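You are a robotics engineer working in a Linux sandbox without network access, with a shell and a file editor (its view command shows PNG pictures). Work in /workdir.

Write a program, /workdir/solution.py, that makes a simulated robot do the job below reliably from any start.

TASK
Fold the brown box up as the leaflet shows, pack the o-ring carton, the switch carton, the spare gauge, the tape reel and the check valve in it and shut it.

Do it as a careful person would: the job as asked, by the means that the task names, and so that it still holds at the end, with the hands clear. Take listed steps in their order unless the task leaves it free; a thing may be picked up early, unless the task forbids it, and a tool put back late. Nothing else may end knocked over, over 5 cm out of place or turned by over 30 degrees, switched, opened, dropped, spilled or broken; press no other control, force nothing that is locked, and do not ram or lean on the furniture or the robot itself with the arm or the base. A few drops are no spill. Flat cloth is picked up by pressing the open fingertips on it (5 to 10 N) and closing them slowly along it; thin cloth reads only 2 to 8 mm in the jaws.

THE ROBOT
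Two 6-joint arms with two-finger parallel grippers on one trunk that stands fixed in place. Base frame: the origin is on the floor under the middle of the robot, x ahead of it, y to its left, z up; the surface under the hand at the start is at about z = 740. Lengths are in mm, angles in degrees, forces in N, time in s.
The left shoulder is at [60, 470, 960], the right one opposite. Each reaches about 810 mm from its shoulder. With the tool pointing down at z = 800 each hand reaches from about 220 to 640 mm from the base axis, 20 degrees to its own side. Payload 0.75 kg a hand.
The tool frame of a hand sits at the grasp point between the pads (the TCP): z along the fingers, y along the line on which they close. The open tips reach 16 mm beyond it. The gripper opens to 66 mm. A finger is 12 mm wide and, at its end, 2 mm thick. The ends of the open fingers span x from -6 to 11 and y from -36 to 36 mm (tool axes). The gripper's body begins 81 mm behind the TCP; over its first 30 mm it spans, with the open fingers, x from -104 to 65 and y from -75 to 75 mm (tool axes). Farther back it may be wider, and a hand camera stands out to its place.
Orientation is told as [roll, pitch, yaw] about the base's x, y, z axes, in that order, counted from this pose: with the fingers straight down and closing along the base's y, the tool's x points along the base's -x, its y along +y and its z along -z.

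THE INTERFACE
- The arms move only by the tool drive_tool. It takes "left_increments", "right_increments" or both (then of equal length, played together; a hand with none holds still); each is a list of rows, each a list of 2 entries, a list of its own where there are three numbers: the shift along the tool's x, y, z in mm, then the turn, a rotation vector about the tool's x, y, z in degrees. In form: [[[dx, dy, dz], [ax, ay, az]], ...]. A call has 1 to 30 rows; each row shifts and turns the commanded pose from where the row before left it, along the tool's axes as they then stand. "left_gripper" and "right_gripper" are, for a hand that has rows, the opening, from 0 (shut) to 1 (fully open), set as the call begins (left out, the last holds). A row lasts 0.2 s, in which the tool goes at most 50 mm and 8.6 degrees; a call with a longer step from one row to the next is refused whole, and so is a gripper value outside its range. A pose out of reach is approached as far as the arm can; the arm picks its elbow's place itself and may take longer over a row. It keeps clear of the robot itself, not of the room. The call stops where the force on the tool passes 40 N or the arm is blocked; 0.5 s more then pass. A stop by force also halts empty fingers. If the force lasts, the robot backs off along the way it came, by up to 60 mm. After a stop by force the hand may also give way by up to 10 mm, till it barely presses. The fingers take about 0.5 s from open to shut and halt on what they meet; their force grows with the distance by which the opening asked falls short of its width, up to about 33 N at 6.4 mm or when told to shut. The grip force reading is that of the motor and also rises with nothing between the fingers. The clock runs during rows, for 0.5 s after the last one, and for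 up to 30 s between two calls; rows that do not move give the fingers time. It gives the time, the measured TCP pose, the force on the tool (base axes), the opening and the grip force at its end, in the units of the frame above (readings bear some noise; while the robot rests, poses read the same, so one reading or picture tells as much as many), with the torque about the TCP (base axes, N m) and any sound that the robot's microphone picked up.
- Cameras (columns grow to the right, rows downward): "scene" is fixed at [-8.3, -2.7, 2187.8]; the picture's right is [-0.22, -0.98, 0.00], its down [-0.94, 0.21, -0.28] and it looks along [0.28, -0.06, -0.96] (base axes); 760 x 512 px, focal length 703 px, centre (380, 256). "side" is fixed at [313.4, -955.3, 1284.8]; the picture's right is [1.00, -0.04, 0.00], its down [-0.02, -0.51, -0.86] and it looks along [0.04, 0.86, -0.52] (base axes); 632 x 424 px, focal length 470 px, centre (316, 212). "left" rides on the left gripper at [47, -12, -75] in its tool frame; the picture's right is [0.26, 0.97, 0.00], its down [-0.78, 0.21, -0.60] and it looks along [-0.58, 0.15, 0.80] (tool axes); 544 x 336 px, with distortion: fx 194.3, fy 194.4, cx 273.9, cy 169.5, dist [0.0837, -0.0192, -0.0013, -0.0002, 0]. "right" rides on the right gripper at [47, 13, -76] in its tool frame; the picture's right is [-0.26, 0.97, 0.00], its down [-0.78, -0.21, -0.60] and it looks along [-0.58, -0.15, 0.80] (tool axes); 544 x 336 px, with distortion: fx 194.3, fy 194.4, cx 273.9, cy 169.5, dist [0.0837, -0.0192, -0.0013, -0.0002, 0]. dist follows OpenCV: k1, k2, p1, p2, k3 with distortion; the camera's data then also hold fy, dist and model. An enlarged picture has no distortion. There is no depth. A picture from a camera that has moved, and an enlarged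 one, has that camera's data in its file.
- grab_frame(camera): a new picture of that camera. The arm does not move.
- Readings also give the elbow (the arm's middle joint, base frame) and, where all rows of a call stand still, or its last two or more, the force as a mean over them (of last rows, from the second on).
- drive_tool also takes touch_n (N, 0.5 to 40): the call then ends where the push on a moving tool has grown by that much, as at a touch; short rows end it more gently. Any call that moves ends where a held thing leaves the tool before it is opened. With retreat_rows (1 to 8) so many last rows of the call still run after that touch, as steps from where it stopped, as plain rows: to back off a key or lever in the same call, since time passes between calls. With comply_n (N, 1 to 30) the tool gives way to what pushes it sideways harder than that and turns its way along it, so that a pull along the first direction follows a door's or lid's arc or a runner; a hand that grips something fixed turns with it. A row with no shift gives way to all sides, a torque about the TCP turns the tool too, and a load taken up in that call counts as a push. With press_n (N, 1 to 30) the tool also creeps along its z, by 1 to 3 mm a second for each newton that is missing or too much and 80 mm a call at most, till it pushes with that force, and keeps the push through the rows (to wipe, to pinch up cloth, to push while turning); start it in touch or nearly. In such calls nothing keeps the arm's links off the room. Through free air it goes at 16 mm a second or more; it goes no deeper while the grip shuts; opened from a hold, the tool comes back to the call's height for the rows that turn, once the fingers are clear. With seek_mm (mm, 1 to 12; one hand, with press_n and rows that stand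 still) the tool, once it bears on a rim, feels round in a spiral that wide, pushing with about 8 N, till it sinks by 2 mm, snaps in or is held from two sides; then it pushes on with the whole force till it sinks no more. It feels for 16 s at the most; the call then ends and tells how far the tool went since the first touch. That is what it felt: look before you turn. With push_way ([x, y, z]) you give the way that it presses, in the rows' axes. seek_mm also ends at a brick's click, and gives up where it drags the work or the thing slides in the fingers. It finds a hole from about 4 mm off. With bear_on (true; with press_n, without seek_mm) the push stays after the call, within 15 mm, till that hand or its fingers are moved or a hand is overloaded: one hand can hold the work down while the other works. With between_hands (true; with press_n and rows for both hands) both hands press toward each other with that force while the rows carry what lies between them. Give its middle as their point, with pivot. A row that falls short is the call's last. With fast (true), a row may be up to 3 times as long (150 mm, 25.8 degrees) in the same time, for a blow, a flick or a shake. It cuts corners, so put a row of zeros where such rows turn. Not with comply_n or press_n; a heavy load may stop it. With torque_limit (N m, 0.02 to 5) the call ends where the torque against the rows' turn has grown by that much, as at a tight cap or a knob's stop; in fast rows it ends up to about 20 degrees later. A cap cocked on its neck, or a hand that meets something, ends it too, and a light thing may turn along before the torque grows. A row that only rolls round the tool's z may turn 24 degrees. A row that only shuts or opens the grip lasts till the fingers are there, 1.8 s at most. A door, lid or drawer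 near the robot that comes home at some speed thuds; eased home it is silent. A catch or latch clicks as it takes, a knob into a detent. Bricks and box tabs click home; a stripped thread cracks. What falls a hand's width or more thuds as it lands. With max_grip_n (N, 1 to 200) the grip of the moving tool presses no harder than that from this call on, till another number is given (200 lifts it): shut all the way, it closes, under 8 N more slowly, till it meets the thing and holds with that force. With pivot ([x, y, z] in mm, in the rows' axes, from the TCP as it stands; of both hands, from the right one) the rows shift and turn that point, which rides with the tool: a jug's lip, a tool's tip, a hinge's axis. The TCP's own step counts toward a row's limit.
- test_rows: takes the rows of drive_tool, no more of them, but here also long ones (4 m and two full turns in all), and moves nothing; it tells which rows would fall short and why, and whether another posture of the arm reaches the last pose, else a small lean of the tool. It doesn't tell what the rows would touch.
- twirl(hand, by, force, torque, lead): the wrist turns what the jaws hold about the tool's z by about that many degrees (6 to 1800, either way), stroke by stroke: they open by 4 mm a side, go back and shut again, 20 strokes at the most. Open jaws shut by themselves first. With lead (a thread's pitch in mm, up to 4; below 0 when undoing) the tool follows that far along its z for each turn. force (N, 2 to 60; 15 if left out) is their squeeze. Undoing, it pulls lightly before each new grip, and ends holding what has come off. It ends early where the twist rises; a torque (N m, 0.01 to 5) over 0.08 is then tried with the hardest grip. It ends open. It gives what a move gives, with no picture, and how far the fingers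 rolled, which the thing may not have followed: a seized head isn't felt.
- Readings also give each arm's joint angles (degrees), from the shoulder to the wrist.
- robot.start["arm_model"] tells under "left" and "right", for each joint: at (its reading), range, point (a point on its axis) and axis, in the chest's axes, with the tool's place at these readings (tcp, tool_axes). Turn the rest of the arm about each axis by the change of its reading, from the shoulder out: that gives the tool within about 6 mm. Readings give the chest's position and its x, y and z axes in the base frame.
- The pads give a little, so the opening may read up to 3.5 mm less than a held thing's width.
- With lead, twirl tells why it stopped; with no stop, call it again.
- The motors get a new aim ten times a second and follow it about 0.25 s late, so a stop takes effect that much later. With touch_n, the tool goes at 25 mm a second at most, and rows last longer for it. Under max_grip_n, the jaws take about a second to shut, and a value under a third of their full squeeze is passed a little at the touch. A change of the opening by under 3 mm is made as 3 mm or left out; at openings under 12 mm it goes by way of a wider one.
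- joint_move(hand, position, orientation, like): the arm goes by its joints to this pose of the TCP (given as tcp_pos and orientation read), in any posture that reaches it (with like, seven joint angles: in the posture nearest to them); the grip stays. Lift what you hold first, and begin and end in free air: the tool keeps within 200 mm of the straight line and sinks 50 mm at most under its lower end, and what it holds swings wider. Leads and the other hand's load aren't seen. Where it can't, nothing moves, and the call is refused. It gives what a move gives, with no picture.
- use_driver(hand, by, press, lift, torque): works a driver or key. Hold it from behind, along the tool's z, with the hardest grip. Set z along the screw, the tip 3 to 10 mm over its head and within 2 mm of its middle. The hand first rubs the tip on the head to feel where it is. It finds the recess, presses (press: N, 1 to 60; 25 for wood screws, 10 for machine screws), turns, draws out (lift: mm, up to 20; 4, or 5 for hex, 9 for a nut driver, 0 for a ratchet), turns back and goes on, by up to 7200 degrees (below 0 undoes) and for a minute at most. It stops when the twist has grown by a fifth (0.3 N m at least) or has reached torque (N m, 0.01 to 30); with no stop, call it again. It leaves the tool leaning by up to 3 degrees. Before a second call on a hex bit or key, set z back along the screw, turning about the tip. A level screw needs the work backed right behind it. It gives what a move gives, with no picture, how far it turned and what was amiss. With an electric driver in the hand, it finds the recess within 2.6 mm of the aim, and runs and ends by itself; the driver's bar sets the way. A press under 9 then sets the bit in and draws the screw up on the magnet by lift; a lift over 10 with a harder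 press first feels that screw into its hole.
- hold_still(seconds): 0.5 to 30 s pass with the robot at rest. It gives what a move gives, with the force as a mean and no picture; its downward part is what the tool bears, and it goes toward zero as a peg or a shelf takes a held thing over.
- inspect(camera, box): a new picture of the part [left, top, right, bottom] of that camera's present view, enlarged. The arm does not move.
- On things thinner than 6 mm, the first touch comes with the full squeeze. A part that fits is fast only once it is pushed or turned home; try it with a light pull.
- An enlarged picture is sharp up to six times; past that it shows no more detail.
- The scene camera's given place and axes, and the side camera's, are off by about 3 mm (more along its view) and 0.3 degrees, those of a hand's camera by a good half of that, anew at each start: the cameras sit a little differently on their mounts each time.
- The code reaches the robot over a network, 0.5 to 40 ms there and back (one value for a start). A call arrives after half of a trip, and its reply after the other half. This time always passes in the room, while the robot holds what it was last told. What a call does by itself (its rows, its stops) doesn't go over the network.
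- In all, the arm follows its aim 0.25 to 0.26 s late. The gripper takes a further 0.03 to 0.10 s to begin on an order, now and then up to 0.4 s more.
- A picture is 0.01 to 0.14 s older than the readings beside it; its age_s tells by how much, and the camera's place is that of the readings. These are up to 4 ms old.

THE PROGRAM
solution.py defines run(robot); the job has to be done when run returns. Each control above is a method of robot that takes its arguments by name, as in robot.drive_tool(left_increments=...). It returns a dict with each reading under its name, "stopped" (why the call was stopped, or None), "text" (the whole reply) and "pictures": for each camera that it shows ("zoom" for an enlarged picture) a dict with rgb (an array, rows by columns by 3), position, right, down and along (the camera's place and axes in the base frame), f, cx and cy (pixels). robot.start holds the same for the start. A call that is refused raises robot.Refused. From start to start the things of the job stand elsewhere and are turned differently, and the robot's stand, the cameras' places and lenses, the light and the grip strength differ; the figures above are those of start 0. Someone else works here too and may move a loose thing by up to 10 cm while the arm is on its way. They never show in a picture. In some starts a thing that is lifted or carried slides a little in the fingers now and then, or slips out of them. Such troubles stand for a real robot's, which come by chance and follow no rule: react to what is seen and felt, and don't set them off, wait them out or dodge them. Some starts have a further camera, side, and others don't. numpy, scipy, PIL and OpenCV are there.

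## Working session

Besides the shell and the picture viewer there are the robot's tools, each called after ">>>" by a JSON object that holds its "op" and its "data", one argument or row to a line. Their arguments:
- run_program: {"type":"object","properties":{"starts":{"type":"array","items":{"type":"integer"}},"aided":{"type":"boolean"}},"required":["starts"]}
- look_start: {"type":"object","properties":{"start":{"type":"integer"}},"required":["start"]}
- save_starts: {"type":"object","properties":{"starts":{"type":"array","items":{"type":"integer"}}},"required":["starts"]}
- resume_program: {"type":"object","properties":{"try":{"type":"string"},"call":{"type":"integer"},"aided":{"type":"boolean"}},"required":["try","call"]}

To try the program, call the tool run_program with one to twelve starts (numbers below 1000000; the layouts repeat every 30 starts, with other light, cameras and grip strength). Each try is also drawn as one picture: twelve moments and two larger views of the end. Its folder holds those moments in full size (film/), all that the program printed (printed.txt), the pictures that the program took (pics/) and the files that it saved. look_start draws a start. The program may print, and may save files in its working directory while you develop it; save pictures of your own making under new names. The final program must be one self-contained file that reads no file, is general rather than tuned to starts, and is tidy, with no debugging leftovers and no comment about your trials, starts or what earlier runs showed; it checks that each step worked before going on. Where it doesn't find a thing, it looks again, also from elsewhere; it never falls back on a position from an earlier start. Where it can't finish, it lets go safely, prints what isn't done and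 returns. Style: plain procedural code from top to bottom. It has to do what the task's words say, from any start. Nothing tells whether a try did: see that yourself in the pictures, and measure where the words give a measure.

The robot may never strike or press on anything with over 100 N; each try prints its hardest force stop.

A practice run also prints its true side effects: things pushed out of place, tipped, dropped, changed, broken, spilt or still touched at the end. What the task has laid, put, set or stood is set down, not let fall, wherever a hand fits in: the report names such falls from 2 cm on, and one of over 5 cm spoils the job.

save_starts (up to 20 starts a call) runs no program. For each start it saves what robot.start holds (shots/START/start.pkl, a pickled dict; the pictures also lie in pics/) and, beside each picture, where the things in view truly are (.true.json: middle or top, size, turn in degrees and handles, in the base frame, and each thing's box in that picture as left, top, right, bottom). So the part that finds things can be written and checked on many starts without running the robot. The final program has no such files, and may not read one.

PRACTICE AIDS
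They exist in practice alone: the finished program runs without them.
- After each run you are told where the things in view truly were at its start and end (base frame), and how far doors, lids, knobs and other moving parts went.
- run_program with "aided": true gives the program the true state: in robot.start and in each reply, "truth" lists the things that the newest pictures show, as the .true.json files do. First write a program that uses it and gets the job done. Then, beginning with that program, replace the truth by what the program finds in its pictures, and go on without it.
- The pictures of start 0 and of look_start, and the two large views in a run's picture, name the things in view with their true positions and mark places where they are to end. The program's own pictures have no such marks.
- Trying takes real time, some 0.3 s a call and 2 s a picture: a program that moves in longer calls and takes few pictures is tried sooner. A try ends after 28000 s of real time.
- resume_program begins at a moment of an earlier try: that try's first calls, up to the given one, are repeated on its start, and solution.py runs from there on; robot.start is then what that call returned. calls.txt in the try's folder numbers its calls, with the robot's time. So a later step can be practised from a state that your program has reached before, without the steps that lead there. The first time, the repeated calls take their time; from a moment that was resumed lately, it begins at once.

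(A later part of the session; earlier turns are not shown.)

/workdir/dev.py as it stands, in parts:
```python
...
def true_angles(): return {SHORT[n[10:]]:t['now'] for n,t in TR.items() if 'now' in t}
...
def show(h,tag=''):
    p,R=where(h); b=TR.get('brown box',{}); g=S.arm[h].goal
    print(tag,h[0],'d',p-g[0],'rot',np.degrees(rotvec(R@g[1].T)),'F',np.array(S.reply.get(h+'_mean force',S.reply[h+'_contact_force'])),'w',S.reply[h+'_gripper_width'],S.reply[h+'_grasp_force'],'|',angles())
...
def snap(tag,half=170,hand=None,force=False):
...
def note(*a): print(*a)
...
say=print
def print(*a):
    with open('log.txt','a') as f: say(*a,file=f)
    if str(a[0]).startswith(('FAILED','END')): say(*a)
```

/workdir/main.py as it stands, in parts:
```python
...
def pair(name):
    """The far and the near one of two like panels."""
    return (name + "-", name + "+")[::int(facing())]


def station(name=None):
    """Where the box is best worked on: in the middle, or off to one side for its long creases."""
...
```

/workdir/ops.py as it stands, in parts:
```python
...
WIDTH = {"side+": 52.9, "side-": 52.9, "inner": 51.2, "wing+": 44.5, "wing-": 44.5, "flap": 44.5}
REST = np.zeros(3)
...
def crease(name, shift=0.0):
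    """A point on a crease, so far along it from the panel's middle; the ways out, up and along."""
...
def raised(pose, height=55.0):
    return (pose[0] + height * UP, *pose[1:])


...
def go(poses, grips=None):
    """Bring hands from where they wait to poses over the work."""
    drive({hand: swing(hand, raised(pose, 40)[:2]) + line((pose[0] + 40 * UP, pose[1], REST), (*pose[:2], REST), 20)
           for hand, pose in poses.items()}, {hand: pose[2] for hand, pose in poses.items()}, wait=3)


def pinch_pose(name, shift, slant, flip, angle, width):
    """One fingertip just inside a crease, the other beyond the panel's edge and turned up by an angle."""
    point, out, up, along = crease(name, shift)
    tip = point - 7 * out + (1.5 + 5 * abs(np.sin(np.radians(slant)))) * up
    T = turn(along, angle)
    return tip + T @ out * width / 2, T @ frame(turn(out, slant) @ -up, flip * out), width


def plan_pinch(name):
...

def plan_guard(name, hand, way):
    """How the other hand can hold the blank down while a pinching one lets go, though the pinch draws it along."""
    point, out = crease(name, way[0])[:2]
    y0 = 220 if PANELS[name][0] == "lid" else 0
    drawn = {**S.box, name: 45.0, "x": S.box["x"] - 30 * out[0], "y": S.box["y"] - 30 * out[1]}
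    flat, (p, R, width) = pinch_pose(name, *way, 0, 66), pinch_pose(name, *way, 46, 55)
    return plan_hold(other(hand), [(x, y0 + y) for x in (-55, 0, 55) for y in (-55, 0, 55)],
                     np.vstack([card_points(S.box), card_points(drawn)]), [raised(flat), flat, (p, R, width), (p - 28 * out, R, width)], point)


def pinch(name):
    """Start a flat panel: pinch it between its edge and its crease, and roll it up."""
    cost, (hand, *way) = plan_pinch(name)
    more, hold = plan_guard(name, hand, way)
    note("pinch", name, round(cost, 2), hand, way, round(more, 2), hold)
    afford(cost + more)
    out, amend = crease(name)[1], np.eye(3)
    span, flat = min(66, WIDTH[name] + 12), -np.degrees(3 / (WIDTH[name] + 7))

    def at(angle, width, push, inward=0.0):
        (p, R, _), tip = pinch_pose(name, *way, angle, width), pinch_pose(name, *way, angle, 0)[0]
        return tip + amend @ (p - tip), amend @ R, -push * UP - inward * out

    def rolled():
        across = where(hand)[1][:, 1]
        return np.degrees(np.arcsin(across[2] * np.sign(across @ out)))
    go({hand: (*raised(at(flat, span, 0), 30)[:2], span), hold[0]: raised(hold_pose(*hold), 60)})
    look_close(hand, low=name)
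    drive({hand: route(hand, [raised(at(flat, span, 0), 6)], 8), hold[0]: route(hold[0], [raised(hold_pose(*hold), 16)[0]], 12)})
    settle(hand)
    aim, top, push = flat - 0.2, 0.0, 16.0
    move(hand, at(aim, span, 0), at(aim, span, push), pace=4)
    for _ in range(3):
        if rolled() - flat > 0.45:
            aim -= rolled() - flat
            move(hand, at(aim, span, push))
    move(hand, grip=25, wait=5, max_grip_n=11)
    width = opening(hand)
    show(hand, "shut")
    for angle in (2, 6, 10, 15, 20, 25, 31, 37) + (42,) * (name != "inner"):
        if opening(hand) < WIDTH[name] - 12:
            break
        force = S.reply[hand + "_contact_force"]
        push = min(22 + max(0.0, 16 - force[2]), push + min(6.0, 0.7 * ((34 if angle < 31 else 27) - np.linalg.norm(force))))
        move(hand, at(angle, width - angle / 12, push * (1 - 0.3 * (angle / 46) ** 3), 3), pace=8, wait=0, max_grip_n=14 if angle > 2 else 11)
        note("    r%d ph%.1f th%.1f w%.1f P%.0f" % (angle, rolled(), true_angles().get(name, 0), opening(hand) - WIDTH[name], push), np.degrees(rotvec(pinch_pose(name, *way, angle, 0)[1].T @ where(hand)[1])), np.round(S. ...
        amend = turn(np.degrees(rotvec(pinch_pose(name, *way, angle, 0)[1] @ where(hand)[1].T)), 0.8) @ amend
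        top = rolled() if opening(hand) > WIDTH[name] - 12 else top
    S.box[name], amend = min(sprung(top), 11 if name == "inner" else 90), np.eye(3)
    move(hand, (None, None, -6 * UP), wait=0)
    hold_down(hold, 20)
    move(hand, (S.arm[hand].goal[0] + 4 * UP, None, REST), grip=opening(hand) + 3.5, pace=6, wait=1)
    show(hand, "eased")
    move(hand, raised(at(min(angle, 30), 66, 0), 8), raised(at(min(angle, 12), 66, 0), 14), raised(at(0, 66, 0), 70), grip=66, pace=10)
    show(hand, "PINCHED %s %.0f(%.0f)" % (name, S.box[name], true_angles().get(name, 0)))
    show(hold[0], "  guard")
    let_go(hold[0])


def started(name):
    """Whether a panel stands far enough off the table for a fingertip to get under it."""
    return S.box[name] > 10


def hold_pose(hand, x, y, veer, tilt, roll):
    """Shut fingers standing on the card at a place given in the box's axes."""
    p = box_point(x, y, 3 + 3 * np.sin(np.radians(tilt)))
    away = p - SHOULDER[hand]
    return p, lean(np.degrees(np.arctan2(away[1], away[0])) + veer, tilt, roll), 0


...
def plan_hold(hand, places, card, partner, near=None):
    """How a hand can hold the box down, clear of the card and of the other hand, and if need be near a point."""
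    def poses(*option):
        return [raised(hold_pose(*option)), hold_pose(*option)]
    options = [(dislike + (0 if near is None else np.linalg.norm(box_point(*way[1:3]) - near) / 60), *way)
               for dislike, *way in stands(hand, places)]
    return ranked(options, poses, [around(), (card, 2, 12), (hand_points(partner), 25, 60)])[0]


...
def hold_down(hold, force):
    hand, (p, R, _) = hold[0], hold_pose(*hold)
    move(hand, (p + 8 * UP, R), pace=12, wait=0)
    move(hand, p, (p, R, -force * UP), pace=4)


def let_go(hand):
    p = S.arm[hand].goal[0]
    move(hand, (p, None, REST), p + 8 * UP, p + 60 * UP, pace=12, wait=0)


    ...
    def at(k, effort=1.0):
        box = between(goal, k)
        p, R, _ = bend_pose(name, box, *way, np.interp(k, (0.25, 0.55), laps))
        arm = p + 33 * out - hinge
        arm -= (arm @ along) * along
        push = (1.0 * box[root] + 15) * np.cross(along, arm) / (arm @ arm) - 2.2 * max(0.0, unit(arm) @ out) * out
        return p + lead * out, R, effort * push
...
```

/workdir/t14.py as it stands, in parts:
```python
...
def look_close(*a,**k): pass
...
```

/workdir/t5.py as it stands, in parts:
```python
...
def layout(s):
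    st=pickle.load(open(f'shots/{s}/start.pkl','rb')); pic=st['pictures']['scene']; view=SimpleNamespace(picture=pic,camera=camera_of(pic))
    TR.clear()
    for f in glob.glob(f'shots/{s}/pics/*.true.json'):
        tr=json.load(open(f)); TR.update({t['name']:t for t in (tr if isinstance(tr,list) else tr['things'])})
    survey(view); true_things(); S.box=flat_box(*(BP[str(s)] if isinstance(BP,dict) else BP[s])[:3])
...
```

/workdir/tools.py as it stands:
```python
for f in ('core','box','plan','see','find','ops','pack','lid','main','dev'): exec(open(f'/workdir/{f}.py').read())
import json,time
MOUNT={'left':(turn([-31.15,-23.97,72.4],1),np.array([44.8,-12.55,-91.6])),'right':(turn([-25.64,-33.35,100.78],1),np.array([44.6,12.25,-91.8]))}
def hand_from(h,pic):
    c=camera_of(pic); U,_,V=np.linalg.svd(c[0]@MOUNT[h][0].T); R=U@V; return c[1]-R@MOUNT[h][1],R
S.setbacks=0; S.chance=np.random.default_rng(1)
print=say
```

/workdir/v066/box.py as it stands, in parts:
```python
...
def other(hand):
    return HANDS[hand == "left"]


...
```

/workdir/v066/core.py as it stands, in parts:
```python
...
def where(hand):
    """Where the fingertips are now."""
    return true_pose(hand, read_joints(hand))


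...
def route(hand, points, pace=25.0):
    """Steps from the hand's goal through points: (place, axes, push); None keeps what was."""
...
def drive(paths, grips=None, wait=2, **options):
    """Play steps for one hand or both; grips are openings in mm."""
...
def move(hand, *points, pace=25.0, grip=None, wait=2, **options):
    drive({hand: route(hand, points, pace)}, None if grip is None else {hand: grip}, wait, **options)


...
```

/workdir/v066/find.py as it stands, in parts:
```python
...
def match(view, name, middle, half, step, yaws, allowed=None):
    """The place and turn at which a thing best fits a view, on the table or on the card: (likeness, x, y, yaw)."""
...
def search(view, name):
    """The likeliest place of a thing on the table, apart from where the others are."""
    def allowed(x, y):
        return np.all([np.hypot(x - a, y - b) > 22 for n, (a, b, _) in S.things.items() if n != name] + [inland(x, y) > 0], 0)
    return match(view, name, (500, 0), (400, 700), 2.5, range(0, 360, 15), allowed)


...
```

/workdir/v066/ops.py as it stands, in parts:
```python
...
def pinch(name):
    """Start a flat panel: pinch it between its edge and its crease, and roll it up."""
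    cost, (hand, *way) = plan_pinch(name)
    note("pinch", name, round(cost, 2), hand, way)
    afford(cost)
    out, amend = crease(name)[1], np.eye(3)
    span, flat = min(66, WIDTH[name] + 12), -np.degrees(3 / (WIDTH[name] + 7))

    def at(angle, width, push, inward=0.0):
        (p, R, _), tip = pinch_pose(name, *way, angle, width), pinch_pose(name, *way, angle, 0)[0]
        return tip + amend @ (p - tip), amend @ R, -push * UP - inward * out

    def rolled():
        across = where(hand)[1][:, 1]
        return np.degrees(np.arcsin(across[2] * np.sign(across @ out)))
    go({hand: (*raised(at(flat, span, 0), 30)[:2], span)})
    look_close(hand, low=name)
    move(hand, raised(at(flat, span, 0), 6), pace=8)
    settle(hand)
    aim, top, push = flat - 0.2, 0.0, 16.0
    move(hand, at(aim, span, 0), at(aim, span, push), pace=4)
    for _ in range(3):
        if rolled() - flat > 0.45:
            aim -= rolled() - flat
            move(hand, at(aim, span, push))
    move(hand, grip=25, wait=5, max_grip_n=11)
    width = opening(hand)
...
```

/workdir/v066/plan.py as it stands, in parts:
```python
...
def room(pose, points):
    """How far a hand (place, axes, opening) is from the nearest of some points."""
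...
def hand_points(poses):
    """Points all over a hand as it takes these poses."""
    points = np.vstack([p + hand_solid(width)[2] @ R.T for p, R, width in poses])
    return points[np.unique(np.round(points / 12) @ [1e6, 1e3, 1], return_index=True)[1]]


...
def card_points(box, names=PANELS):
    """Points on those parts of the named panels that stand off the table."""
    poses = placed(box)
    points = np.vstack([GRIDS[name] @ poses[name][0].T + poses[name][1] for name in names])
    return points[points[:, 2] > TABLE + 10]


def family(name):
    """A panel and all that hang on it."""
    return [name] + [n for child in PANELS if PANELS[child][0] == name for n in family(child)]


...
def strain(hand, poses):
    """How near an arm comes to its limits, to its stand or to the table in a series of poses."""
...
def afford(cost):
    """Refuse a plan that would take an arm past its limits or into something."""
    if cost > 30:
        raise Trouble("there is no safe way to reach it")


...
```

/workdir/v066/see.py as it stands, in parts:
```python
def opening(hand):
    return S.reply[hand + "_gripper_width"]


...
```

```bash
cd /workdir; cat > t28.py <<'E'
exec(open('/workdir/t5.py').read().split("if __name__")[0])
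layout(0); S.things={}
def tell(name):
    S.box.update(zip(POSE,station(name)))
    cost,(hand,*way)=plan_pinch(name); more,hold=plan_guard(name,hand,way)
    point,out=crease(name,way[0])[:2]
    drawn = {**S.box, name: 45.0, "x": S.box["x"] - 30 * out[0], "y": S.box["y"] - 30 * out[1]}
    flat,(p,R,w)=pinch_pose(name,*way,0,66),pinch_pose(name,*way,46,55)
    poses=[raised(hold_pose(*hold)),hold_pose(*hold)]
    say(name,station(name),hand,way,'%.1f %.1f'%(cost,more),hold,'strain %.1f'%strain(hold[0],poses),why(hold[0],poses),'card %.0f'%min(room(q,np.vstack([card_points(S.box),card_points(drawn)])) for q in poses),
      'partner',[round(min(room(q,hand_points([x])) for q in poses)) for x in (raised(flat),flat,(p,R,w),(p-28*out,R,w))],'dist %.0f'%np.linalg.norm(poses[1][0]-point))
for n in pair('side')[::-1]: tell(n); S.box[n]=18
S.box.update({n:90 for n in PANELS if 'side' in n or 'ear' in n}); tell('inner')
S.box.update({n:90 for n in family('front')})
for n in pair('wing')[::-1]: tell(n); S.box[n]=18
S.box.update({n:92 for n in pair('wing')}); tell('flap')
E
python3 t28.py
```

```text
side+ (408, np.float64(90.0), np.float64(180.0)) left [0, 0, -1] 0.0 21.3 ('right', 55, 55, 40, 45, 0) strain 0.0 span 482 lift 49 pitch 36..38 r4 64..71 r6 -109..-100 jump 9 plat 113 tab 18 card 14 partner [18, 10, -8, -3] dist 71
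side- (405, np.float64(110.0), np.float64(180.0)) left [-70, 4, 1] 1.1 5.1 ('right', 55, 55, 20, 45, 0) strain 0.3 span 465 lift 47 pitch 18..19 r4 71..89 r6 -108..-89 jump 19 plat 84 tab 18 card 19 partner [110, 110, 31, 27] dist 199
inner (372, np.float64(10.0), np.float64(180.0)) left [0, 0, -1] 0.1 5.0 ('right', 0, 55, 40, 45, 90) strain 0.0 span 428 lift 43 pitch 35..37 r4 73..82 r6 -34..-23 jump 11 plat 135 tab 14 card 11 partner [60, 60, 48, 28] dist 201
wing+ (408, np.float64(90.0), np.float64(180.0)) right [10, 0, 1] 0.0 22.5 ('left', 55, 165, -20, 15, 90) strain 0.1 span 568 lift 59 pitch 54..60 r4 6..7 r6 -115..-114 jump 6 plat 65 tab 51 card 9 partner [-13, -13, -14, -12] dist 61
wing- (405, np.float64(110.0), np.float64(180.0)) right [45, 0, -1] 1.0 17.8 ('left', 55, 165, 40, 35, 0) strain 0.0 span 514 lift 51 pitch 38..42 r4 -45..-40 r6 75..81 jump 6 plat 47 tab 35 card 3 partner [60, 114, 28, 13] dist 182
flap (372, np.float64(10.0), np.float64(180.0)) right [0, 0, -1] 0.0 25.1 ('left', 0, 165, -20, 35, 90) strain 1.4 span 584 lift 67 pitch 40..45 r4 19..21 r6 -127..-124 jump 6 plat 81 tab 34 card 8 partner [56, 55, -8, -13] dist 138
```

```bash
cd /workdir; grep -hE "^(pinch|eased|PINCHED|shut )" runs/066_start8/log.txt | cut -c1-175 | tail -44; echo; grep -A14 "^pinch inner" runs/066_start6/log.txt | head -24 | cut -c1-175
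```

```text
pinch side+ 0.05 left [35, 0, -1]
shut l d [-3.  -0.   0.7] rot [0.1 0.4 0.3] F [ 0.5 -0.9 18.8] w 55.8 9.7 |  box [ 426.   84.  741. -177.]
eased l d [ 2.3 -1.  -0.1] rot [-0.2 -0.2 -0. ] F [ 0.7 -0.5 -2.3] w 28.8 0.0 | S+=3 box [ 443.   89.  742. -178.]
PINCHED side+ 0(3) l d [ 0.9 -1.   0.8] rot [ 0.3 -0.1  0. ] F [ 2.4 -2.7 -1.6] w 65.7 0.0 | 
pinch side+ 0.06 left [35, 0, -1]
shut l d [-3.8  0.7  0.7] rot [0.3 0.5 0.4] F [-1.1  0.7 21.9] w 55.8 8.9 |  box [ 438.   89.  741. -178.]
eased l d [ 2.1 -3.1  6.2] rot [-0.2 -1.  -0.6] F [-3.5  2.   0.2] w 49.3 0.0 | S+=24 box [ 462.   92.  741. -178.]
PINCHED side+ 18(21) l d [-0.5  0.4 -0.1] rot [-0.1  0.1 -0. ] F [ 2.4 -3.  -1.5] w 66.0 0.0 | S+=21 box [ 460.   94.  741. -178.]
pinch side- 1.11 left [-70, 0, 1]
shut l d [1.  1.5 0.2] rot [ 0.2 -0.3 -0.3] F [ 1.6 -0.9 18.8] w 58.3 9.3 |  box [ 419.  113.  742. -179.]
eased l d [-0.8  0.2 -1.6] rot [-0.   0.1  0. ] F [-0.4 -0.9 -2.8] w 27.6 0.1 | S-=14 box [403. 113. 742. 179.]
PINCHED side- 17(14) l d [1.4 0.6 0.4] rot [-0.1 -0.3  0. ] F [-4.1  2.3  0.7] w 65.7 0.0 |  box [402. 113. 741. 179.]
pinch inner 0.32 left [0, -4, -1]
shut l d [1.3 3.7 0.2] rot [ 0.3  0.4 -0.1] F [ 0.1  0.4 19.9] w 52.4 8.8 | BE+=94 box [415.  17. 742. 180.]
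eased l d [ 4.1 -2.9  7.1] rot [-1.2 -0.6  0.2] F [-2.5  3.9  0.3] w 46.2 0.0 | inner=20 box [409.  -7. 742. 179.]
PINCHED inner 11(19) l d [ 1.8 -0.9  0.7] rot [ 0.  -0.2 -0.2] F [ 2.2 -2.6 -1.5] w 66.0 0.1 | inner=19 box [408.  -5. 742. 179.]
shut l d [ 1.3 -0.7  4.3] rot [-0.4 -0.2 -0.2] F [ 2.5 -3.5 -1.2] w 8.1 33.2 | front=90 rim=70 inner=110 box [409.  -6. 742. 179.]
eased l d [ 1.2 -0.7  4.3] rot [-0.4 -0.2 -0.2] F [ 2.6 -4.  -2.2] w 9.0 7.0 | 
pinch wing+ 0.0 right [10, 0, 1]
shut r d [-4.7 -1.4 -0.3] rot [-0.6  0.4  0.3] F [-0.5  0.1 20. ] w 45.0 9.7 |  box [417. 105. 742. 178.]
eased r d [1.  3.7 5.6] rot [ 0.4 -1.1  0.8] F [ 0.3  1.1 -1.4] w 46.8 0.2 | W+=21 lid=-3 back=-1 box [450. 102. 746. 173.]
PINCHED wing+ 18(21) r d [-2.  -0.3 -1. ] rot [-0.4  0.1  0.2] F [ 2.9  2.8 -2.4] w 65.7 0.1 | flap=1 box [ 395.  112.  840. -178.]

pinch inner 0.51 left [0, -4, -1]
   close 0.00 0.01
look45 l 61 [ 0.  -0.   0.   0.   0.1 -0.1] err [ 1.7 -2.9 -0.3] 
shut l d [-0.1  5.7  1.5] rot [0.6 0.5 0.9] F [-2.4  3.3 23.8] w 51.4 9.9 | BE+=95 box [ 409.   15.  742. -179.]
    r2 ph0.5 th2.9 w-0.1 P22 [-1.3 -1.2 -3.4] [-2. 10. 23.]
    r6 ph4.4 th6.6 w-0.3 P22 [-1.5 -1.  -2. ] [-2. 11. 24.]
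    r10 ph8.1 th9.7 w-0.4 P22 [-1.8 -0.3 -1.3] [ 1.  9. 24.]
    r15 ph13.2 th12.7 w-0.5 P22 [-1.7 -0.8 -0.9] [ 2. 10. 25.]
    r20 ph18.8 th17.0 w-0.7 P22 [-1.1 -1.1 -0.8] [ 1. 14. 29.]
    r25 ph23.7 th21.8 w-0.9 P22 [-1.3 -0.5 -0.6] [ 3. 14. 30.]
    r31 ph30.1 th28.4 w-1.2 P22 [-0.9 -0.2 -0.1] [ 1. 14. 32.]
    r37 ph37.1 th37.4 w-2.2 P21 [0.  0.4 0.8] [ 1. 14. 33.]
    r44 ph45.0 th45.8 w-2.8 P20 [0.9 1.7 1.3] [ 0. 13. 31.]
eased l d [ 4.3 -1.1  5.3] rot [-1.3 -1.   0.7] F [ 1.6 -3.5 -1.4] w 45.8 0.0 | inner=20 box [406.  -9. 742. 179.]
PINCHED inner 11(17) l d [-1.1  0.5  0.2] rot [ 0.1 -0.1  0.4] F [ 2.6 -2.3 -1.7] w 65.8 0.0 | inner=17 rim=-1 box [404.  -8. 742. 180.]
--
pinch inner 0.35 left [0, -4, -1]
   close 0.25 0.07
pinch was stopped: the box is not where it was seen
look60 s 180 [] err [ 1.8 -2.2 -0.6] FE+=90(95) FE-=90(94) front=0(17) rim=0(30) inner=0(79)
   cover 0.75
look61 s 185 [] err [ 1.8 -2.2 -0.6] FE+=90(95) FE-=90(94) front=0(17) rim=0(30) inner=0(79)
   cover 0.75
pinch inner 0.86 left [0, -4, -1]
```

```bash
cd /workdir; grep -A22 "^pinch wing" runs/065_start8/log.txt | head -50 | cut -c1-175; grep -A14 "^pinch wing+" runs/066_start8/log.txt | cut -c1-175 | head -16
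```

```text
pinch wing+ 0.0 right [10, 0, 1]
   close 0.00 0.19
look49 r 51 [-0.  -0.  -0.1  0.3 -0.1  0. ] err [-6.6 -1.3 -0.1] rim=90(84) inner=90(95)
shut r d [-4.7 -1.4 -0.3] rot [-0.6  0.4  0.3] F [-0.5  0.1 20. ] w 45.0 9.7 |  box [417. 105. 742. 178.]
    r2 ph0.7 th4.4 w0.5 P22 [ 1.3  1.9 -3.2] [-12.  -4.  24.]
    r6 ph4.1 th7.6 w0.5 P22 [ 1.9  0.7 -2.6] [-11.  -2.  23.]
    r10 ph8.5 th12.0 w0.1 P22 [ 1.5  0.1 -1.5] [-12.  -0.  23.]
    r15 ph13.1 th16.7 w-0.2 P22 [ 1.9  0.3 -0.9] [-11.   1.  24.]
    r20 ph18.6 th22.4 w-0.2 P22 [ 1.4  0.8 -0.9] [-14.   1.  28.]
    r25 ph23.7 th27.4 w-0.5 P22 [ 1.3  0.5 -0.8] [-13.   1.  30.]
    r31 ph30.2 th33.8 w-1.1 P22 [ 0.8  0.2 -0.1] [-14.   3.  34.]
    r37 ph37.6 th40.7 w-2.0 P20 [-0.6 -0.8  0.7] [-13.   2.  33.]
    r44 ph44.6 th47.6 w-2.3 P19 [-0.6 -1.2  0.8] [-12.  -0.  31.]
eased r d [1.  3.7 5.6] rot [ 0.4 -1.1  0.8] F [ 0.3  1.1 -1.4] w 46.8 0.2 | W+=21 lid=-3 back=-1 box [450. 102. 746. 173.]
PINCHED wing+ 18(21) r d [-2.  -0.3 -1. ] rot [-0.4  0.1  0.2] F [ 2.9  2.8 -2.4] w 65.7 0.1 | flap=1 box [ 395.  112.  840. -178.]
```

```bash
cd /workdir; cat > t29.py <<'E'
import re,glob,sys,numpy as np
W={"side": 52.9, "inne": 51.2, "wing": 44.5, "flap": 44.5}
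rows=[]
for f in sorted(sum([glob.glob('runs/%s_*/log.txt'%r) for r in sys.argv[1:]],[])):
    name=None
    for l in open(f):
        if l.startswith('pinch ') and 'stopped' not in l: name=l.split()[1]; rs=[]; w0=None
        m=re.match(r'    r(\d+) ph(\S+) th(\S+) w(\S+) P(\d+) \[.*\] \[(.*)\]',l)
        if m: rs.append([float(x) for x in m.groups()[:5]]+[np.linalg.norm([float(x) for x in m[6].split()])])
        if l.startswith('eased') and name and rs and rs[-1][0]>=37 and rs[-1][3]>-10:
            w=float(re.search(r' w (\S+)',l)[1]); dz=float(re.search(r'd \[(.*?)\]',l)[1].split()[2])
            rows.append((name[:4],round(w-3.5-W[name[:4]]-rs[-1][3],1),dz,[r[3] for r in rs][::2],round(max(r[5] for r in rs)),f[5:-8])); name=None
for r in sorted(rows,key=lambda r:(r[0],r[1])): print(*r)
E
python3 t29.py 066 | cut -c1-100
```

```text
flap -18.3 -1.0 [2.3, 2.1, 1.5, 0.7, -2.5] 36 066_start17
flap -8.7 2.4 [6.5, 6.1, 5.3, 4.0, 0.5] 37 066_start5
flap -7.3 2.3 [5.5, 5.1, 4.2, 3.2, 0.2] 37 066_start14
flap -6.6 3.1 [3.9, 3.5, 2.9, 2.0, -2.6] 38 066_start16
flap -5.9 1.5 [5.0, 4.6, 3.9, 2.8, -2.5] 37 066_start2
flap -4.8 2.8 [2.7, 2.4, 2.0, -0.6, -2.6] 39 066_start10
flap -4.2 2.2 [-0.1, -0.3, -0.8, -1.3, -2.5] 37 066_start7
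flap -0.9 1.8 [4.0, 3.6, 3.0, 1.9, -2.4] 38 066_start15
inne -23.9 -2.8 [2.4, 2.1, 1.8, 1.2, -3.2] 35 066_start16
inne -22.9 -1.5 [-1.1, -1.4, -1.6, -2.2, -3.0] 35 066_start5
inne -11.0 4.7 [2.3, 2.1, 1.8, 1.4, -1.0] 36 066_start7
inne -8.2 3.6 [-2.8, -4.3, -4.3, -4.3, -4.3] 36 066_start2
inne -6.2 6.9 [0.6, 0.3, 0.1, -0.5, -3.0] 36 066_start15
inne -6.1 5.3 [-0.1, -0.4, -0.7, -1.2, -2.8] 36 066_start6
inne -5.7 7.1 [0.9, 0.6, 0.3, -0.4, -2.8] 34 066_start8
inne -5.3 5.3 [-1.4, -1.7, -2.0, -2.3, -2.9] 35 066_start0
inne -5.3 6.3 [-4.4, -4.6, -4.7, -4.7, -4.6] 36 066_start12
side -27.5 1.6 [5.9, 4.7, 4.1, 3.1, -1.1] 34 066_start17
side -26.7 -1.3 [5.3, 5.0, 4.4, 3.3, -2.3] 36 066_start5
side -25.7 -0.7 [4.9, 3.6, 3.0, 2.1, -3.2] 36 066_start12
side -25.5 1.2 [6.1, 5.2, 3.4, 2.3, -2.7] 35 066_start2
side -25.5 -1.6 [2.3, 1.0, -2.4, -3.6, -3.3] 31 066_start8
side -25.4 -2.0 [-2.5, -2.7, -2.7, -3.0, -3.2] 36 066_start7
side -25.2 0.6 [-2.4, -2.4, -2.4, -3.0, -3.9] 32 066_start16
side -25.1 -0.7 [2.3, 1.1, 0.5, -0.1, -2.8] 35 066_start0
side -25.1 -0.3 [2.1, 1.8, 1.2, 0.5, -3.1] 37 066_start15
side -24.6 -2.1 [2.3, 1.0, 0.7, -0.2, -3.0] 36 066_start16
side -23.9 -1.7 [3.2, -0.1, -2.8, -3.4, -3.7] 27 066_start0
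side -23.7 -0.1 [-2.7, -2.9, -2.9, -3.1, -3.3] 35 066_start17
side -23.3 -2.7 [-2.5, -2.9, -3.1, -3.1, -3.3] 32 066_start14
side -16.4 4.6 [0.6, -1.6, -3.1, -4.4, -6.1] 34 066_start12
side -10.1 7.4 [-1.7, -2.7, -2.7, -3.1, -3.4] 36 066_start10
side -9.5 3.2 [-2.5, -3.0, -3.0, -3.2, -3.5] 32 066_start7
side -8.7 5.6 [1.5, 0.7, -0.3, -1.9, -6.8] 36 066_start15
side -8.4 2.1 [-2.7, -3.0, -3.0, -3.5, -3.5] 32 066_start6
side -7.7 2.4 [-1.9, -3.0, -3.0, -3.8, -3.8] 30 066_start2
side -7.4 4.8 [-3.3, -3.4, -3.5, -3.4, -3.4] 34 066_start12
side -6.3 6.8 [2.5, 1.1, 0.4, -0.4, -3.3] 37 066_start14
side -5.1 0.4 [-0.1, -2.7, -2.7, -3.7, -4.1] 34 066_start10
side -5.1 1.7 [-2.5, -2.6, -2.7, -3.3, -3.3] 37 066_start15
side -4.1 6.2 [2.0, -0.2, -1.8, -2.1, -3.0] 35 066_start8
wing -18.5 -0.8 [4.1, 3.7, 3.1, 1.9, -2.7] 35 066_start17
wing -18.4 -0.3 [2.5, 2.1, 1.7, 0.2, -2.3] 35 066_start14
wing -18.4 0.5 [-1.6, -1.8, -2.0, -2.3, -2.5] 35 066_start2
wing -18.2 -0.4 [3.6, 3.4, 2.6, 1.1, -2.3] 37 066_start12
wing -17.5 0.4 [3.5, 3.1, 2.3, -2.3, -2.5] 33 066_start17
wing -17.3 -0.8 [1.2, 0.9, 0.4, -0.2, -2.3] 36 066_start15
wing -17.2 -1.4 [4.8, 4.5, 3.5, 1.7, -2.6] 35 066_start16
wing -17.2 0.0 [3.7, 3.3, 2.5, 1.6, -2.5] 36 066_start7
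wing -17.0 -0.6 [3.2, 2.9, 2.3, 0.2, -2.2] 36 066_start0
wing -16.9 -1.3 [6.7, 6.1, 5.3, -2.7, -2.5] 28 066_start14
wing -16.7 0.6 [-0.3, -0.6, -0.9, -1.9, -2.3] 35 066_start10
wing -16.3 -1.2 [2.5, 2.2, 1.6, 0.3, -2.3] 36 066_start5
wing -16.1 -2.2 [3.2, 2.7, -1.9, -2.3, -2.6] 29 066_start5
wing -15.1 0.8 [4.3, 3.9, 3.2, -2.4, -2.5] 29 066_start12
wing -12.4 2.7 [3.7, -2.9, -3.3, -3.3, -3.6] 29 066_start10
wing -8.6 -0.9 [-0.9, -3.8, -4.5, -4.7, -4.9] 29 066_start2
wing 1.1 5.6 [0.5, 0.1, -0.2, -1.1, -2.3] 37 066_start8
```

```bash
cd /workdir; python3 - <<'E'
s=open('ops.py').read()
a=s.index('def plan_guard'); b=s.index('def pinch(name)')
s=s[:a]+'''def plan_guard(name, hand, pose):
    """How the other hand can hold the card down beside a hand that pinches a panel."""
    p, R, width = pose
    y0 = 221 if PANELS[name][0] == "lid" else 0
    places = [(x, y0 + y) for x in range(-84, 85, 42) for y in range(-70, 71, 35)]
    return plan_hold(other(hand), places, card_points(S.box), [pose, (p - 45 * R[:, 2], R, width)], p)


def pull_free(name, hand):
    """Pull out a fingertip that is wedged in a crease, while the other hand holds the card down."""
    (p, R), width = where(hand), opening(hand) + 4
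    cost, hold = plan_guard(name, hand, (p, R, width))
    note("guard", round(cost, 2), hold)
    go({hold[0]: raised(hold_pose(*hold), 30)})
    hold_down(hold, 25)
    snap("guard", 150, hold[0], True)
    move(hand, (None, None, REST), grip=width)
    move(hand, p - 45 * R[:, 2], (None, None, -12 * R[:, 2]), (None, None, REST), pace=6)
    snap("pulled", 150, hand, True)
    let_go(hold[0])


'''+s[b:]
s=s.replace('''    more, hold = plan_guard(name, hand, way)
    note("pinch", name, round(cost, 2), hand, way, round(more, 2), hold)
    afford(cost + more)
''','''    note("pinch", name, round(cost, 2), hand, way)
    afford(cost)
''')
s=s.replace('''    go({hand: (*raised(at(flat, span, 0), 30)[:2], span), hold[0]: raised(hold_pose(*hold), 60)})
    look_close(hand, low=name)
    drive({hand: route(hand, [raised(at(flat, span, 0), 6)], 8), hold[0]: route(hold[0], [raised(hold_pose(*hold), 16)[0]], 12)})
''','''    go({hand: (*raised(at(flat, span, 0), 30)[:2], span)})
    look_close(hand, low=name)
    move(hand, raised(at(flat, span, 0), 6), pace=8)
''')
a=s.index('''    move(hand, (None, None, -6 * UP), wait=0)
    hold_down(hold, 20)'''); b=s.index('def started')
s=s[:a]+'''    width = opening(hand)
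    move(hand, (None, None, -6 * UP), wait=0)
    note("    slid %.1f" % (width - opening(hand)))
    if top > 30 and opening(hand) > WIDTH[name] - 12 and (opening(hand) > width - 2 or name in GUARD):
        pull_free(name, hand)
    else:
        move(hand, (S.arm[hand].goal[0] + 4 * UP, None, REST), grip=opening(hand) + 3.5, pace=6, wait=1)
        show(hand, "eased")
        move(hand, raised(at(min(angle, 30), 66, 0), 8), raised(at(min(angle, 12), 66, 0), 14), grip=66, pace=10, wait=0)
    move(hand, raised(at(0, 66, 0), 45), grip=66, pace=10)
    show(hand, "PINCHED %s %.0f(%.0f)" % (name, S.box[name], true_angles().get(name, 0)))


'''+s[b:]
s=s.replace("(hand_points(partner), 25, 60)])[0]","(hand_points(partner), 25, 60) if near is None else (hand_points(partner), 8, 40)])[0]")
open('ops.py','w').write(s)
E
sed -i 's/^SKIP=\[\]/SKIP=[]\nGUARD=[]/' dev.py
cat > t28.py <<'E'
exec(open('/workdir/t5.py').read().split("if __name__")[0])
layout(0); S.things={}
def tell(name):
    S.box.update(zip(POSE,station(name)))
    cost,(hand,*way)=plan_pinch(name)
    for flip in (way[2],-way[2]):
        way[2]=flip
        pose=p,R,w=pinch_pose(name,*way,37 if name=='inner' else 42,WIDTH[name]); t=time.time(); more,hold=plan_guard(name,hand,pose)
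        poses=[raised(hold_pose(*hold)),hold_pose(*hold)]
        say(name,hand,way,'%.1f %.1f'%(cost,more),hold,'strain %.1f'%strain(hold[0],poses),'card %.0f'%min(room(q,card_points(S.box)) for q in poses),
          'partner',[round(min(room(q,hand_points([x])) for q in poses)) for x in (pose,(p-45*R[:,2],R,w))],'dist %.0f'%np.linalg.norm(poses[1][0]-p),'cpu %.1f'%(time.time()-t))
for n in pair('side')[::-1]: tell(n); S.box[n]=18
S.box.update({n:90 for n in PANELS if 'side' in n or 'ear' in n}); tell('inner')
S.box.update({n:90 for n in family('front')})
for n in pair('wing')[::-1]: tell(n); S.box[n]=18
S.box.update({n:92 for n in pair('wing')}); tell('flap')
E
python3 t28.py
```

```text
side+ left [0, 0, -1] 0.0 2.4 ('right', 84, 70, -20, 45, 0) strain 0.2 card 60 partner [24, 38] dist 76 cpu 0.6
side+ left [0, 0, 1] 0.0 2.5 ('right', 84, 70, -20, 45, 0) strain 0.2 card 60 partner [20, 30] dist 76 cpu 0.6
side- left [-70, 4, 1] 1.1 3.1 ('right', -84, 70, 20, 35, 0) strain 0.0 card 60 partner [25, 21] dist 142 cpu 0.5
side- left [-70, 4, -1] 1.1 2.6 ('right', -84, 35, 20, 45, 0) strain 0.1 card 60 partner [29, 35] dist 109 cpu 0.4
inner left [0, 0, -1] 0.1 4.1 ('right', 0, 35, 40, 45, 90) strain 0.0 card 15 partner [34, 33] dist 195 cpu 0.9
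inner left [0, 0, 1] 0.1 4.1 ('right', 0, 35, 40, 45, 90) strain 0.0 card 15 partner [34, 33] dist 195 cpu 0.9
wing+ right [10, 0, 1] 0.0 2.4 ('left', 84, 151, 40, 45, 0) strain 0.2 card 13 partner [23, 30] dist 64 cpu 0.5
wing+ right [10, 0, -1] 0.0 2.6 ('left', 84, 151, 40, 45, 0) strain 0.2 card 13 partner [18, 24] dist 64 cpu 0.5
wing- right [45, 0, -1] 1.0 4.4 ('left', 0, 151, -40, 45, -90) strain 0.0 card 6 partner [15, 15] dist 156 cpu 0.6
wing- right [45, 0, 1] 1.0 2.8 ('left', -42, 151, 0, 25, 0) strain 0.0 card 14 partner [23, 18] dist 132 cpu 0.5
flap right [0, 0, -1] 0.0 14.7 ('left', 84, 151, 0, 25, -90) strain 0.0 card 1 partner [16, 9] dist 182 cpu 0.3
flap right [0, 0, 1] 0.0 14.9 ('left', 84, 151, -20, 35, 90) strain 0.2 card 2 partner [14, 13] dist 182 cpu 0.3
```

```bash
cd /workdir; sed -n '/^PINCHED inner/,/^pinch was/p' runs/066_start6/log.txt | cut -c1-190 | head -60; echo; sed -n '/^PINCHED inner/,/^#### done lock/p' runs/066_start10/log.txt | cut -c1-190 | head -40
```

```text
PINCHED inner 11(17) l d [-1.1  0.5  0.2] rot [ 0.1 -0.1  0.4] F [ 2.6 -2.3 -1.7] w 65.8 0.0 | inner=17 rim=-1 box [404.  -8. 742. 180.]
   close 0.07 0.01
look46 s 264 [] err [ 0.9 -2.7 -1.3] inner=11(17)
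   cover 0.99
roll 0.87 left [0, 0, 1] ('right', 0, 60, 40, 35, 0)
   close 0.02 0.15
look47 l 53 [-0.   0.2  0.2 -0.2 -0.2  0.1] err [ 0.9 -2.9 -1.3] 
open l d [3.1 0.7 0.8] rot [ 0.  -0.   0.4] F [-1.7  4.4  1.5] w 40.0 0.0 | inner=39 rim=10 front=52 box [404.  -9. 741. 179.]
3 l d [ 0.1 -4.6  4.8] rot [-0.3 -0.3 -0.3] F [-2.2  3.1  5.9] w 40.7 1.9 | inner=36 rim=9 front=91
3.6 l d [ 0.7 -3.5  5.2] rot [-0.2 -0.8 -1. ] F [-3.9  3.7  8.8] w 32.0 2.1 | inner=53 rim=15
4 l d [ 0.8 -2.2  4. ] rot [ 0.3 -1.  -1.1] F [-3.2  1.8  7.3] w 36.0 2.5 | inner=73 rim=17
5 l d [ 5.  -2.2  5.3] rot [-0.5 -0.6  0.2] F [-2.2  2.6  3.9] w 39.2 0.9 | inner=112 rim=14 box [404. -10. 741. 179.]
6 l d [ 4.6 -3.2  6.8] rot [-0.5 -1.   0.1] F [-2.1  1.5  3.9] w 31.1 0.6 | FE+=90 inner=132 front=90 FE-=90
low l d [-0.9 -4.3  0.8] rot [-0.2 -0.3 -0.2] F [ 0.9 -2.3  2.6] w 39.5 1.0 | inner=135 rim=11 box [404.  -9. 741. 179.]
holder r d [-0.2 -0.   1.7] rot [-1.  -1.8  2.4] F [0.4 1.1 3. ] w 0.8 0.1 | 
shut l d [ 0.2  2.9 -2.1] rot [ 0.5  0.1 -0. ] F [ 2.6 -3.2 -2.3] w 8.7 26.0 | inner=124 rim=54 front=91 S-=90 box [404.  -6. 741. 179.]
holder r d [ 0.2 -0.2  1.6] rot [-1.  -1.8  2.3] F [0.4 0.3 3.7] w 0.8 0.1 | 
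eased l d [ 0.2  2.5 -1.8] rot [0.4 0.1 0.1] F [ 2.  -2.6 -2.6] w 10.0 6.8 | inner=122 rim=56 box [404.  -6. 742. 179.]
drawn l d [ 1.   3.  -3.3] rot [ 0.3  0.1 -0. ] F [0.2 0.4 7.7] w 10.1 4.5 | rim=57 box [404.  -6. 741. 179.]
drawn l d [-0.3  3.2 -4.8] rot [0.6 0.7 0.1] F [-2.1  2.2 14.3] w 9.7 3.7 | inner=120
freed l d [ 0.6 -1.8 -0.1] rot [-0.1  0.2 -0.1] F [ 0.2 -2.1 -3.3] w 24.1 1.4 | rim=45 box [405.  -7. 742. 179.]
rim l d [-0.2  0.7 -2.6] rot [-0.1 -0.4 -0.4] F [ 0.6 -0.2 22.7] w 0.0 20.4 | inner=89 rim=33 front=49 box [405.  -6. 741. 179.]
look48 s 197 [] err [ 1.6 -3.  -0.8] front=90(50) rim=90(31) inner=90(77)
   cover 0.99
look49 ss 305 [] err [ 1.4 -3.  -0.7] rim=90(31) inner=90(77)
roll 0.86 left [0, 0, 1] ('right', 0, 60, 40, 35, 0)
   close 0.00 0.06
look50 l 63 [ 0.  -0.  -0.   0.1  0.   0. ] err [ 1.4 -3.  -0.7] rim=54(31) inner=60(77)
again l d [ 5.7  2.5 15.2] rot [-0.9 -0.5  0.1] F [-11.6  16.9  22.2] w 36.2 0.1 | S+=90 inner=74 rim=48 front=48 box [406.  -8. 741. 178.]
again l d [ 9.6  5.7 14.8] rot [-1.  -0.4  0.5] F [-12.8  16.7  22.4] w 32.6 0.1 | FE+=91 inner=72 rim=50 FE-=91 box [408.  -9. 741. 178.]
again l d [11.9  8.6 15.1] rot [-1.  -0.3  0.8] F [-12.5  20.   23. ] w 32.8 0.1 |  box [409. -10. 741. 177.]
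again l d [14.  10.1 16. ] rot [-1.2 -0.4  1. ] F [-10.   17.4  23.5] w 29.1 0.1 | FE+=97 inner=71 front=51 FE-=97 box [409. -11. 741. 177.]
again l d [16.2  9.9 17.3] rot [-1.4 -0.5  1.3] F [-10.   16.6  23. ] w 29.1 0.1 | FE+=105 front=52 FE-=105
3.6 l d [16.6  9.1 18.9] rot [-0.9 -1.1  0.9] F [-9.7 14.9 28.2] w 32.6 0.0 | FE+=88 inner=70 rim=52 front=49 FE-=88
4 l d [16.4  9.3 21.5] rot [-1.1 -1.4  0.4] F [-11.6  16.   30.7] w 32.6 0.0 | 
  !! stopped in row 3 (left hand): the force on the tool passed its limit at 40 N (the readings are from after the stop); the commanded pose is now the measured one
roll_front was stopped: stopped in row 3 (left hand): the force on the tool passed its limit at 40 N (the readings are from after the stop); the commanded pose is now the measured one
look51 s 198 [] err [ 1.3 -2.  -1.2] front=90(41) rim=90(31) inner=90(77)
   cover 1.00
look52 ss 364 [] err [ 0.9 -2.6 -1. ] rim=90(31) inner=90(77)
roll 1.01 left [0, 0, 1] ('right', 0, 60, 40, 35, 0)
   close 0.00 0.07
look53 l 71 [ 0.   0.  -0.   0.1 -0.   0. ] err [ 0.9 -2.5 -1.1] rim=54(31) inner=60(77)
again l d [ 4.2  1.6 13. ] rot [-0.7 -0.4 -0.3] F [-10.2  14.3  20.3] w 35.5 0.0 | inner=82 rim=42 front=41 box [411. -13. 741. 176.]
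again l d [ 6.6  5.4 12.4] rot [-0.9 -0.4  0.1] F [-11.   16.9  21.4] w 32.1 0.0 | FE+=91 inner=81 rim=43 FE-=90 box [412. -14. 741. 176.]
again l d [ 9.7  8.6 12.8] rot [-0.7 -0.1  0.7] F [-11.1  17.4  21.3] w 32.0 0.0 | FE+=92 rim=44 FE-=92 box [413. -16. 741. 175.]
again l d [11.2 12.2 12.3] rot [-0.7 -0.3  0.8] F [-10.9  18.4  21. ] w 28.8 0.0 | FE+=97 inner=80 front=42 FE-=97
again l d [14.1 14.3 13.5] rot [-0.7 -0.2  1.1] F [-10.7  19.6  21.5] w 28.9 0.1 | FE+=101 FE-=101 box [415. -17. 741. 174.]
3.6 l d [14.9 16.4 11.5] rot [ 0.5 -1.   0.6] F [-13.   17.6  22.7] w 33.4 0.1 | FE+=95 rim=48 front=34 FE-=87 box [415. -18. 741. 174.]
4 l d [15.8 19.2 10.7] rot [ 0.8 -1.   0.5] F [-13.   18.9  24.8] w 33.5 0.1 | inner=77 rim=52 front=29
  !! stopped in row 3 (left hand): the force on the tool passed its limit at 40 N (the readings are from after the stop); the commanded pose is now the measured one
roll_front was stopped: stopped in row 3 (left hand): the force on the tool passed its limit at 40 N (the readings are from after the stop); the commanded pose is now the measured one
look54 s 213 [] err [ 1.3 -2.3 -0.8] FE+=90(95) front=90(40) rim=90(30) inner=90(76)
   cover 1.00
look55 ss 395 [] err [ 1.2 -2.5 -0.8] FE+=90(95) rim=90(30) inner=90(76)
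things ta [413 442   0][ 7 -2] o- [485 542 172][ 7 -4] sp [ 550 -400    8][-1 -6] sw [ 366 -498  354][-6  0] ch [ 460 -440    4][-1 -5]
carry check valve 0.57 right (0, -10, 0, 0) [ 490.  -520.    -6.6]
  seen 0.89 [-3.5  0.2] -0.2891533288189976
gripped r d [-0.5 -0.6 -0.1] rot [-0.3 -0.1  0.2] F [0.1 0.3 2.6] w 23.3 14.9 | inner=76 rim=30 front=40 FE-=90 box [417. -20. 742. 173.]
over r d [-0.1  0.3 -0.1] rot [-0.3 -0.   0. ] F [-2.8  0.6  0.2] w 23.3 15.0 | 

PINCHED inner 11(14) l d [ 1.  -0.4 -0.3] rot [ 0.1 -0.1 -0.1] F [ 2.6 -2.8 -1.6] w 66.0 0.1 |  box [397.   1. 742. 179.]
   close 0.05 0.03
look51 s 306 [] err [ 1.3 -4.3 -0.5] 
   cover 0.99
roll 0.89 left [0, 0, 1] ('right', 0, 60, 40, 35, 0)
   close 0.00 0.12
look52 l 50 [-0.   0.1  0.1 -0.1 -0.2  0.1] err [ 1.3 -4.3 -0.6] 
open l d [1.  0.3 1. ] rot [-0.2  0.3  0.4] F [-2.9  5.3  2. ] w 39.3 0.1 | front=58 rim=9 inner=30 box [398.   0. 741. 179.]
3 l d [-2.3 -0.   2.1] rot [ 0.  -0.1 -0.2] F [-3.4  5.9  7.1] w 39.9 0.1 | front=91 rim=12 inner=32
3.6 l d [-1.7  0.3  2.1] rot [ 0.5 -0.3 -1.1] F [-5.2  4.8  9. ] w 34.3 0.6 | FE+=99 rim=35 inner=36 FE-=98
4 l d [-1.7 -0.6  3.1] rot [ 0.1 -0.5 -1. ] F [-4.6  2.7  8.2] w 34.6 2.8 | rim=52
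5 l d [ 3.6 -1.2  5.1] rot [-0.5 -0.7  0.2] F [-2.9  2.1  3.8] w 39.3 1.3 | FE+=94 rim=89 inner=35 FE-=94
6 l d [ 2.4 -4.9  8. ] rot [-0.9 -0.9 -0. ] F [-1.5  0.8  5.3] w 30.0 0.9 | FE+=90 front=89 rim=97 inner=45 FE-=90 S-=90
low l d [-1.3 -7.   3.9] rot [-1.  -0.5 -0.4] F [ 1.7 -2.9  4.2] w 39.6 1.3 | inner=49
holder r d [ 1.3 -0.6  2.3] rot [-1.3 -2.3  2.7] F [1.2 1.2 3.7] w 0.0 19.1 | 
shut l d [-1.8 -5.5  2.4] rot [-0.6 -0.2 -0.3] F [ 3.5 -5.1 -1.5] w 20.5 23.7 | rim=89 inner=74 box [398.   0. 742. 179.]
shut l d [-3.2 -3.3  1.4] rot [-0.6 -0.1 -0.3] F [ 3.  -3.6 -1.4] w 17.2 23.1 | rim=78 inner=90 box [398.   1. 742. 179.]
shut l d [-2.1  1.2 -0.6] rot [ 0.1  0.2 -0.1] F [ 1.1 -1.7 -3.1] w 8.2 22.4 | front=90 rim=70 inner=110
holder r d [ 1.2 -1.   2.5] rot [-1.3 -2.2  2.6] F [-0.3  0.4  5. ] w 0.0 18.3 | 
eased l d [-2.1  1.2 -0.4] rot [ 0.1  0.2 -0.1] F [ 0.9 -2.1 -2.8] w 8.9 5.9 | 
  !! heard: click, click
drawn l d [-1.6  1.4 -5.5] rot [ 0.1  0.2 -0.1] F [ 0.2 -0.7  5.9] w 9.2 4.3 | rim=81 inner=99 box [398.   1. 741. 179.]
drawn l d [-1.9  1.4 -3.9] rot [ 0.1  0.2 -0.1] F [ 0.4 -0.4 16.4] w 9.2 4.3 | 
freed l d [ 1.8  3.  -0.3] rot [ 0.1 -0.2  0.2] F [ 0.6 -0.6 -1.8] w 24.1 0.2 | inner=98 box [398.   0. 741. 179.]
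rim l d [ 1.   1.  -1.4] rot [-0.1 -0.4  0.5] F [ 2.5 -2.  20.9] w 0.0 17.6 | rim=89 inner=91
look53 s 242 [] err [ 1.9 -4.  -1.1] 
   cover 0.99
look54 ss 348 [] err [ 1.4 -4.  -1. ] 
#### done locking the front wall t=1284 real 2033 S+=90 FE+=90 BE+=95 front=90 rim=89 inner=90 FE-=90 S-=90 BE-=94
```

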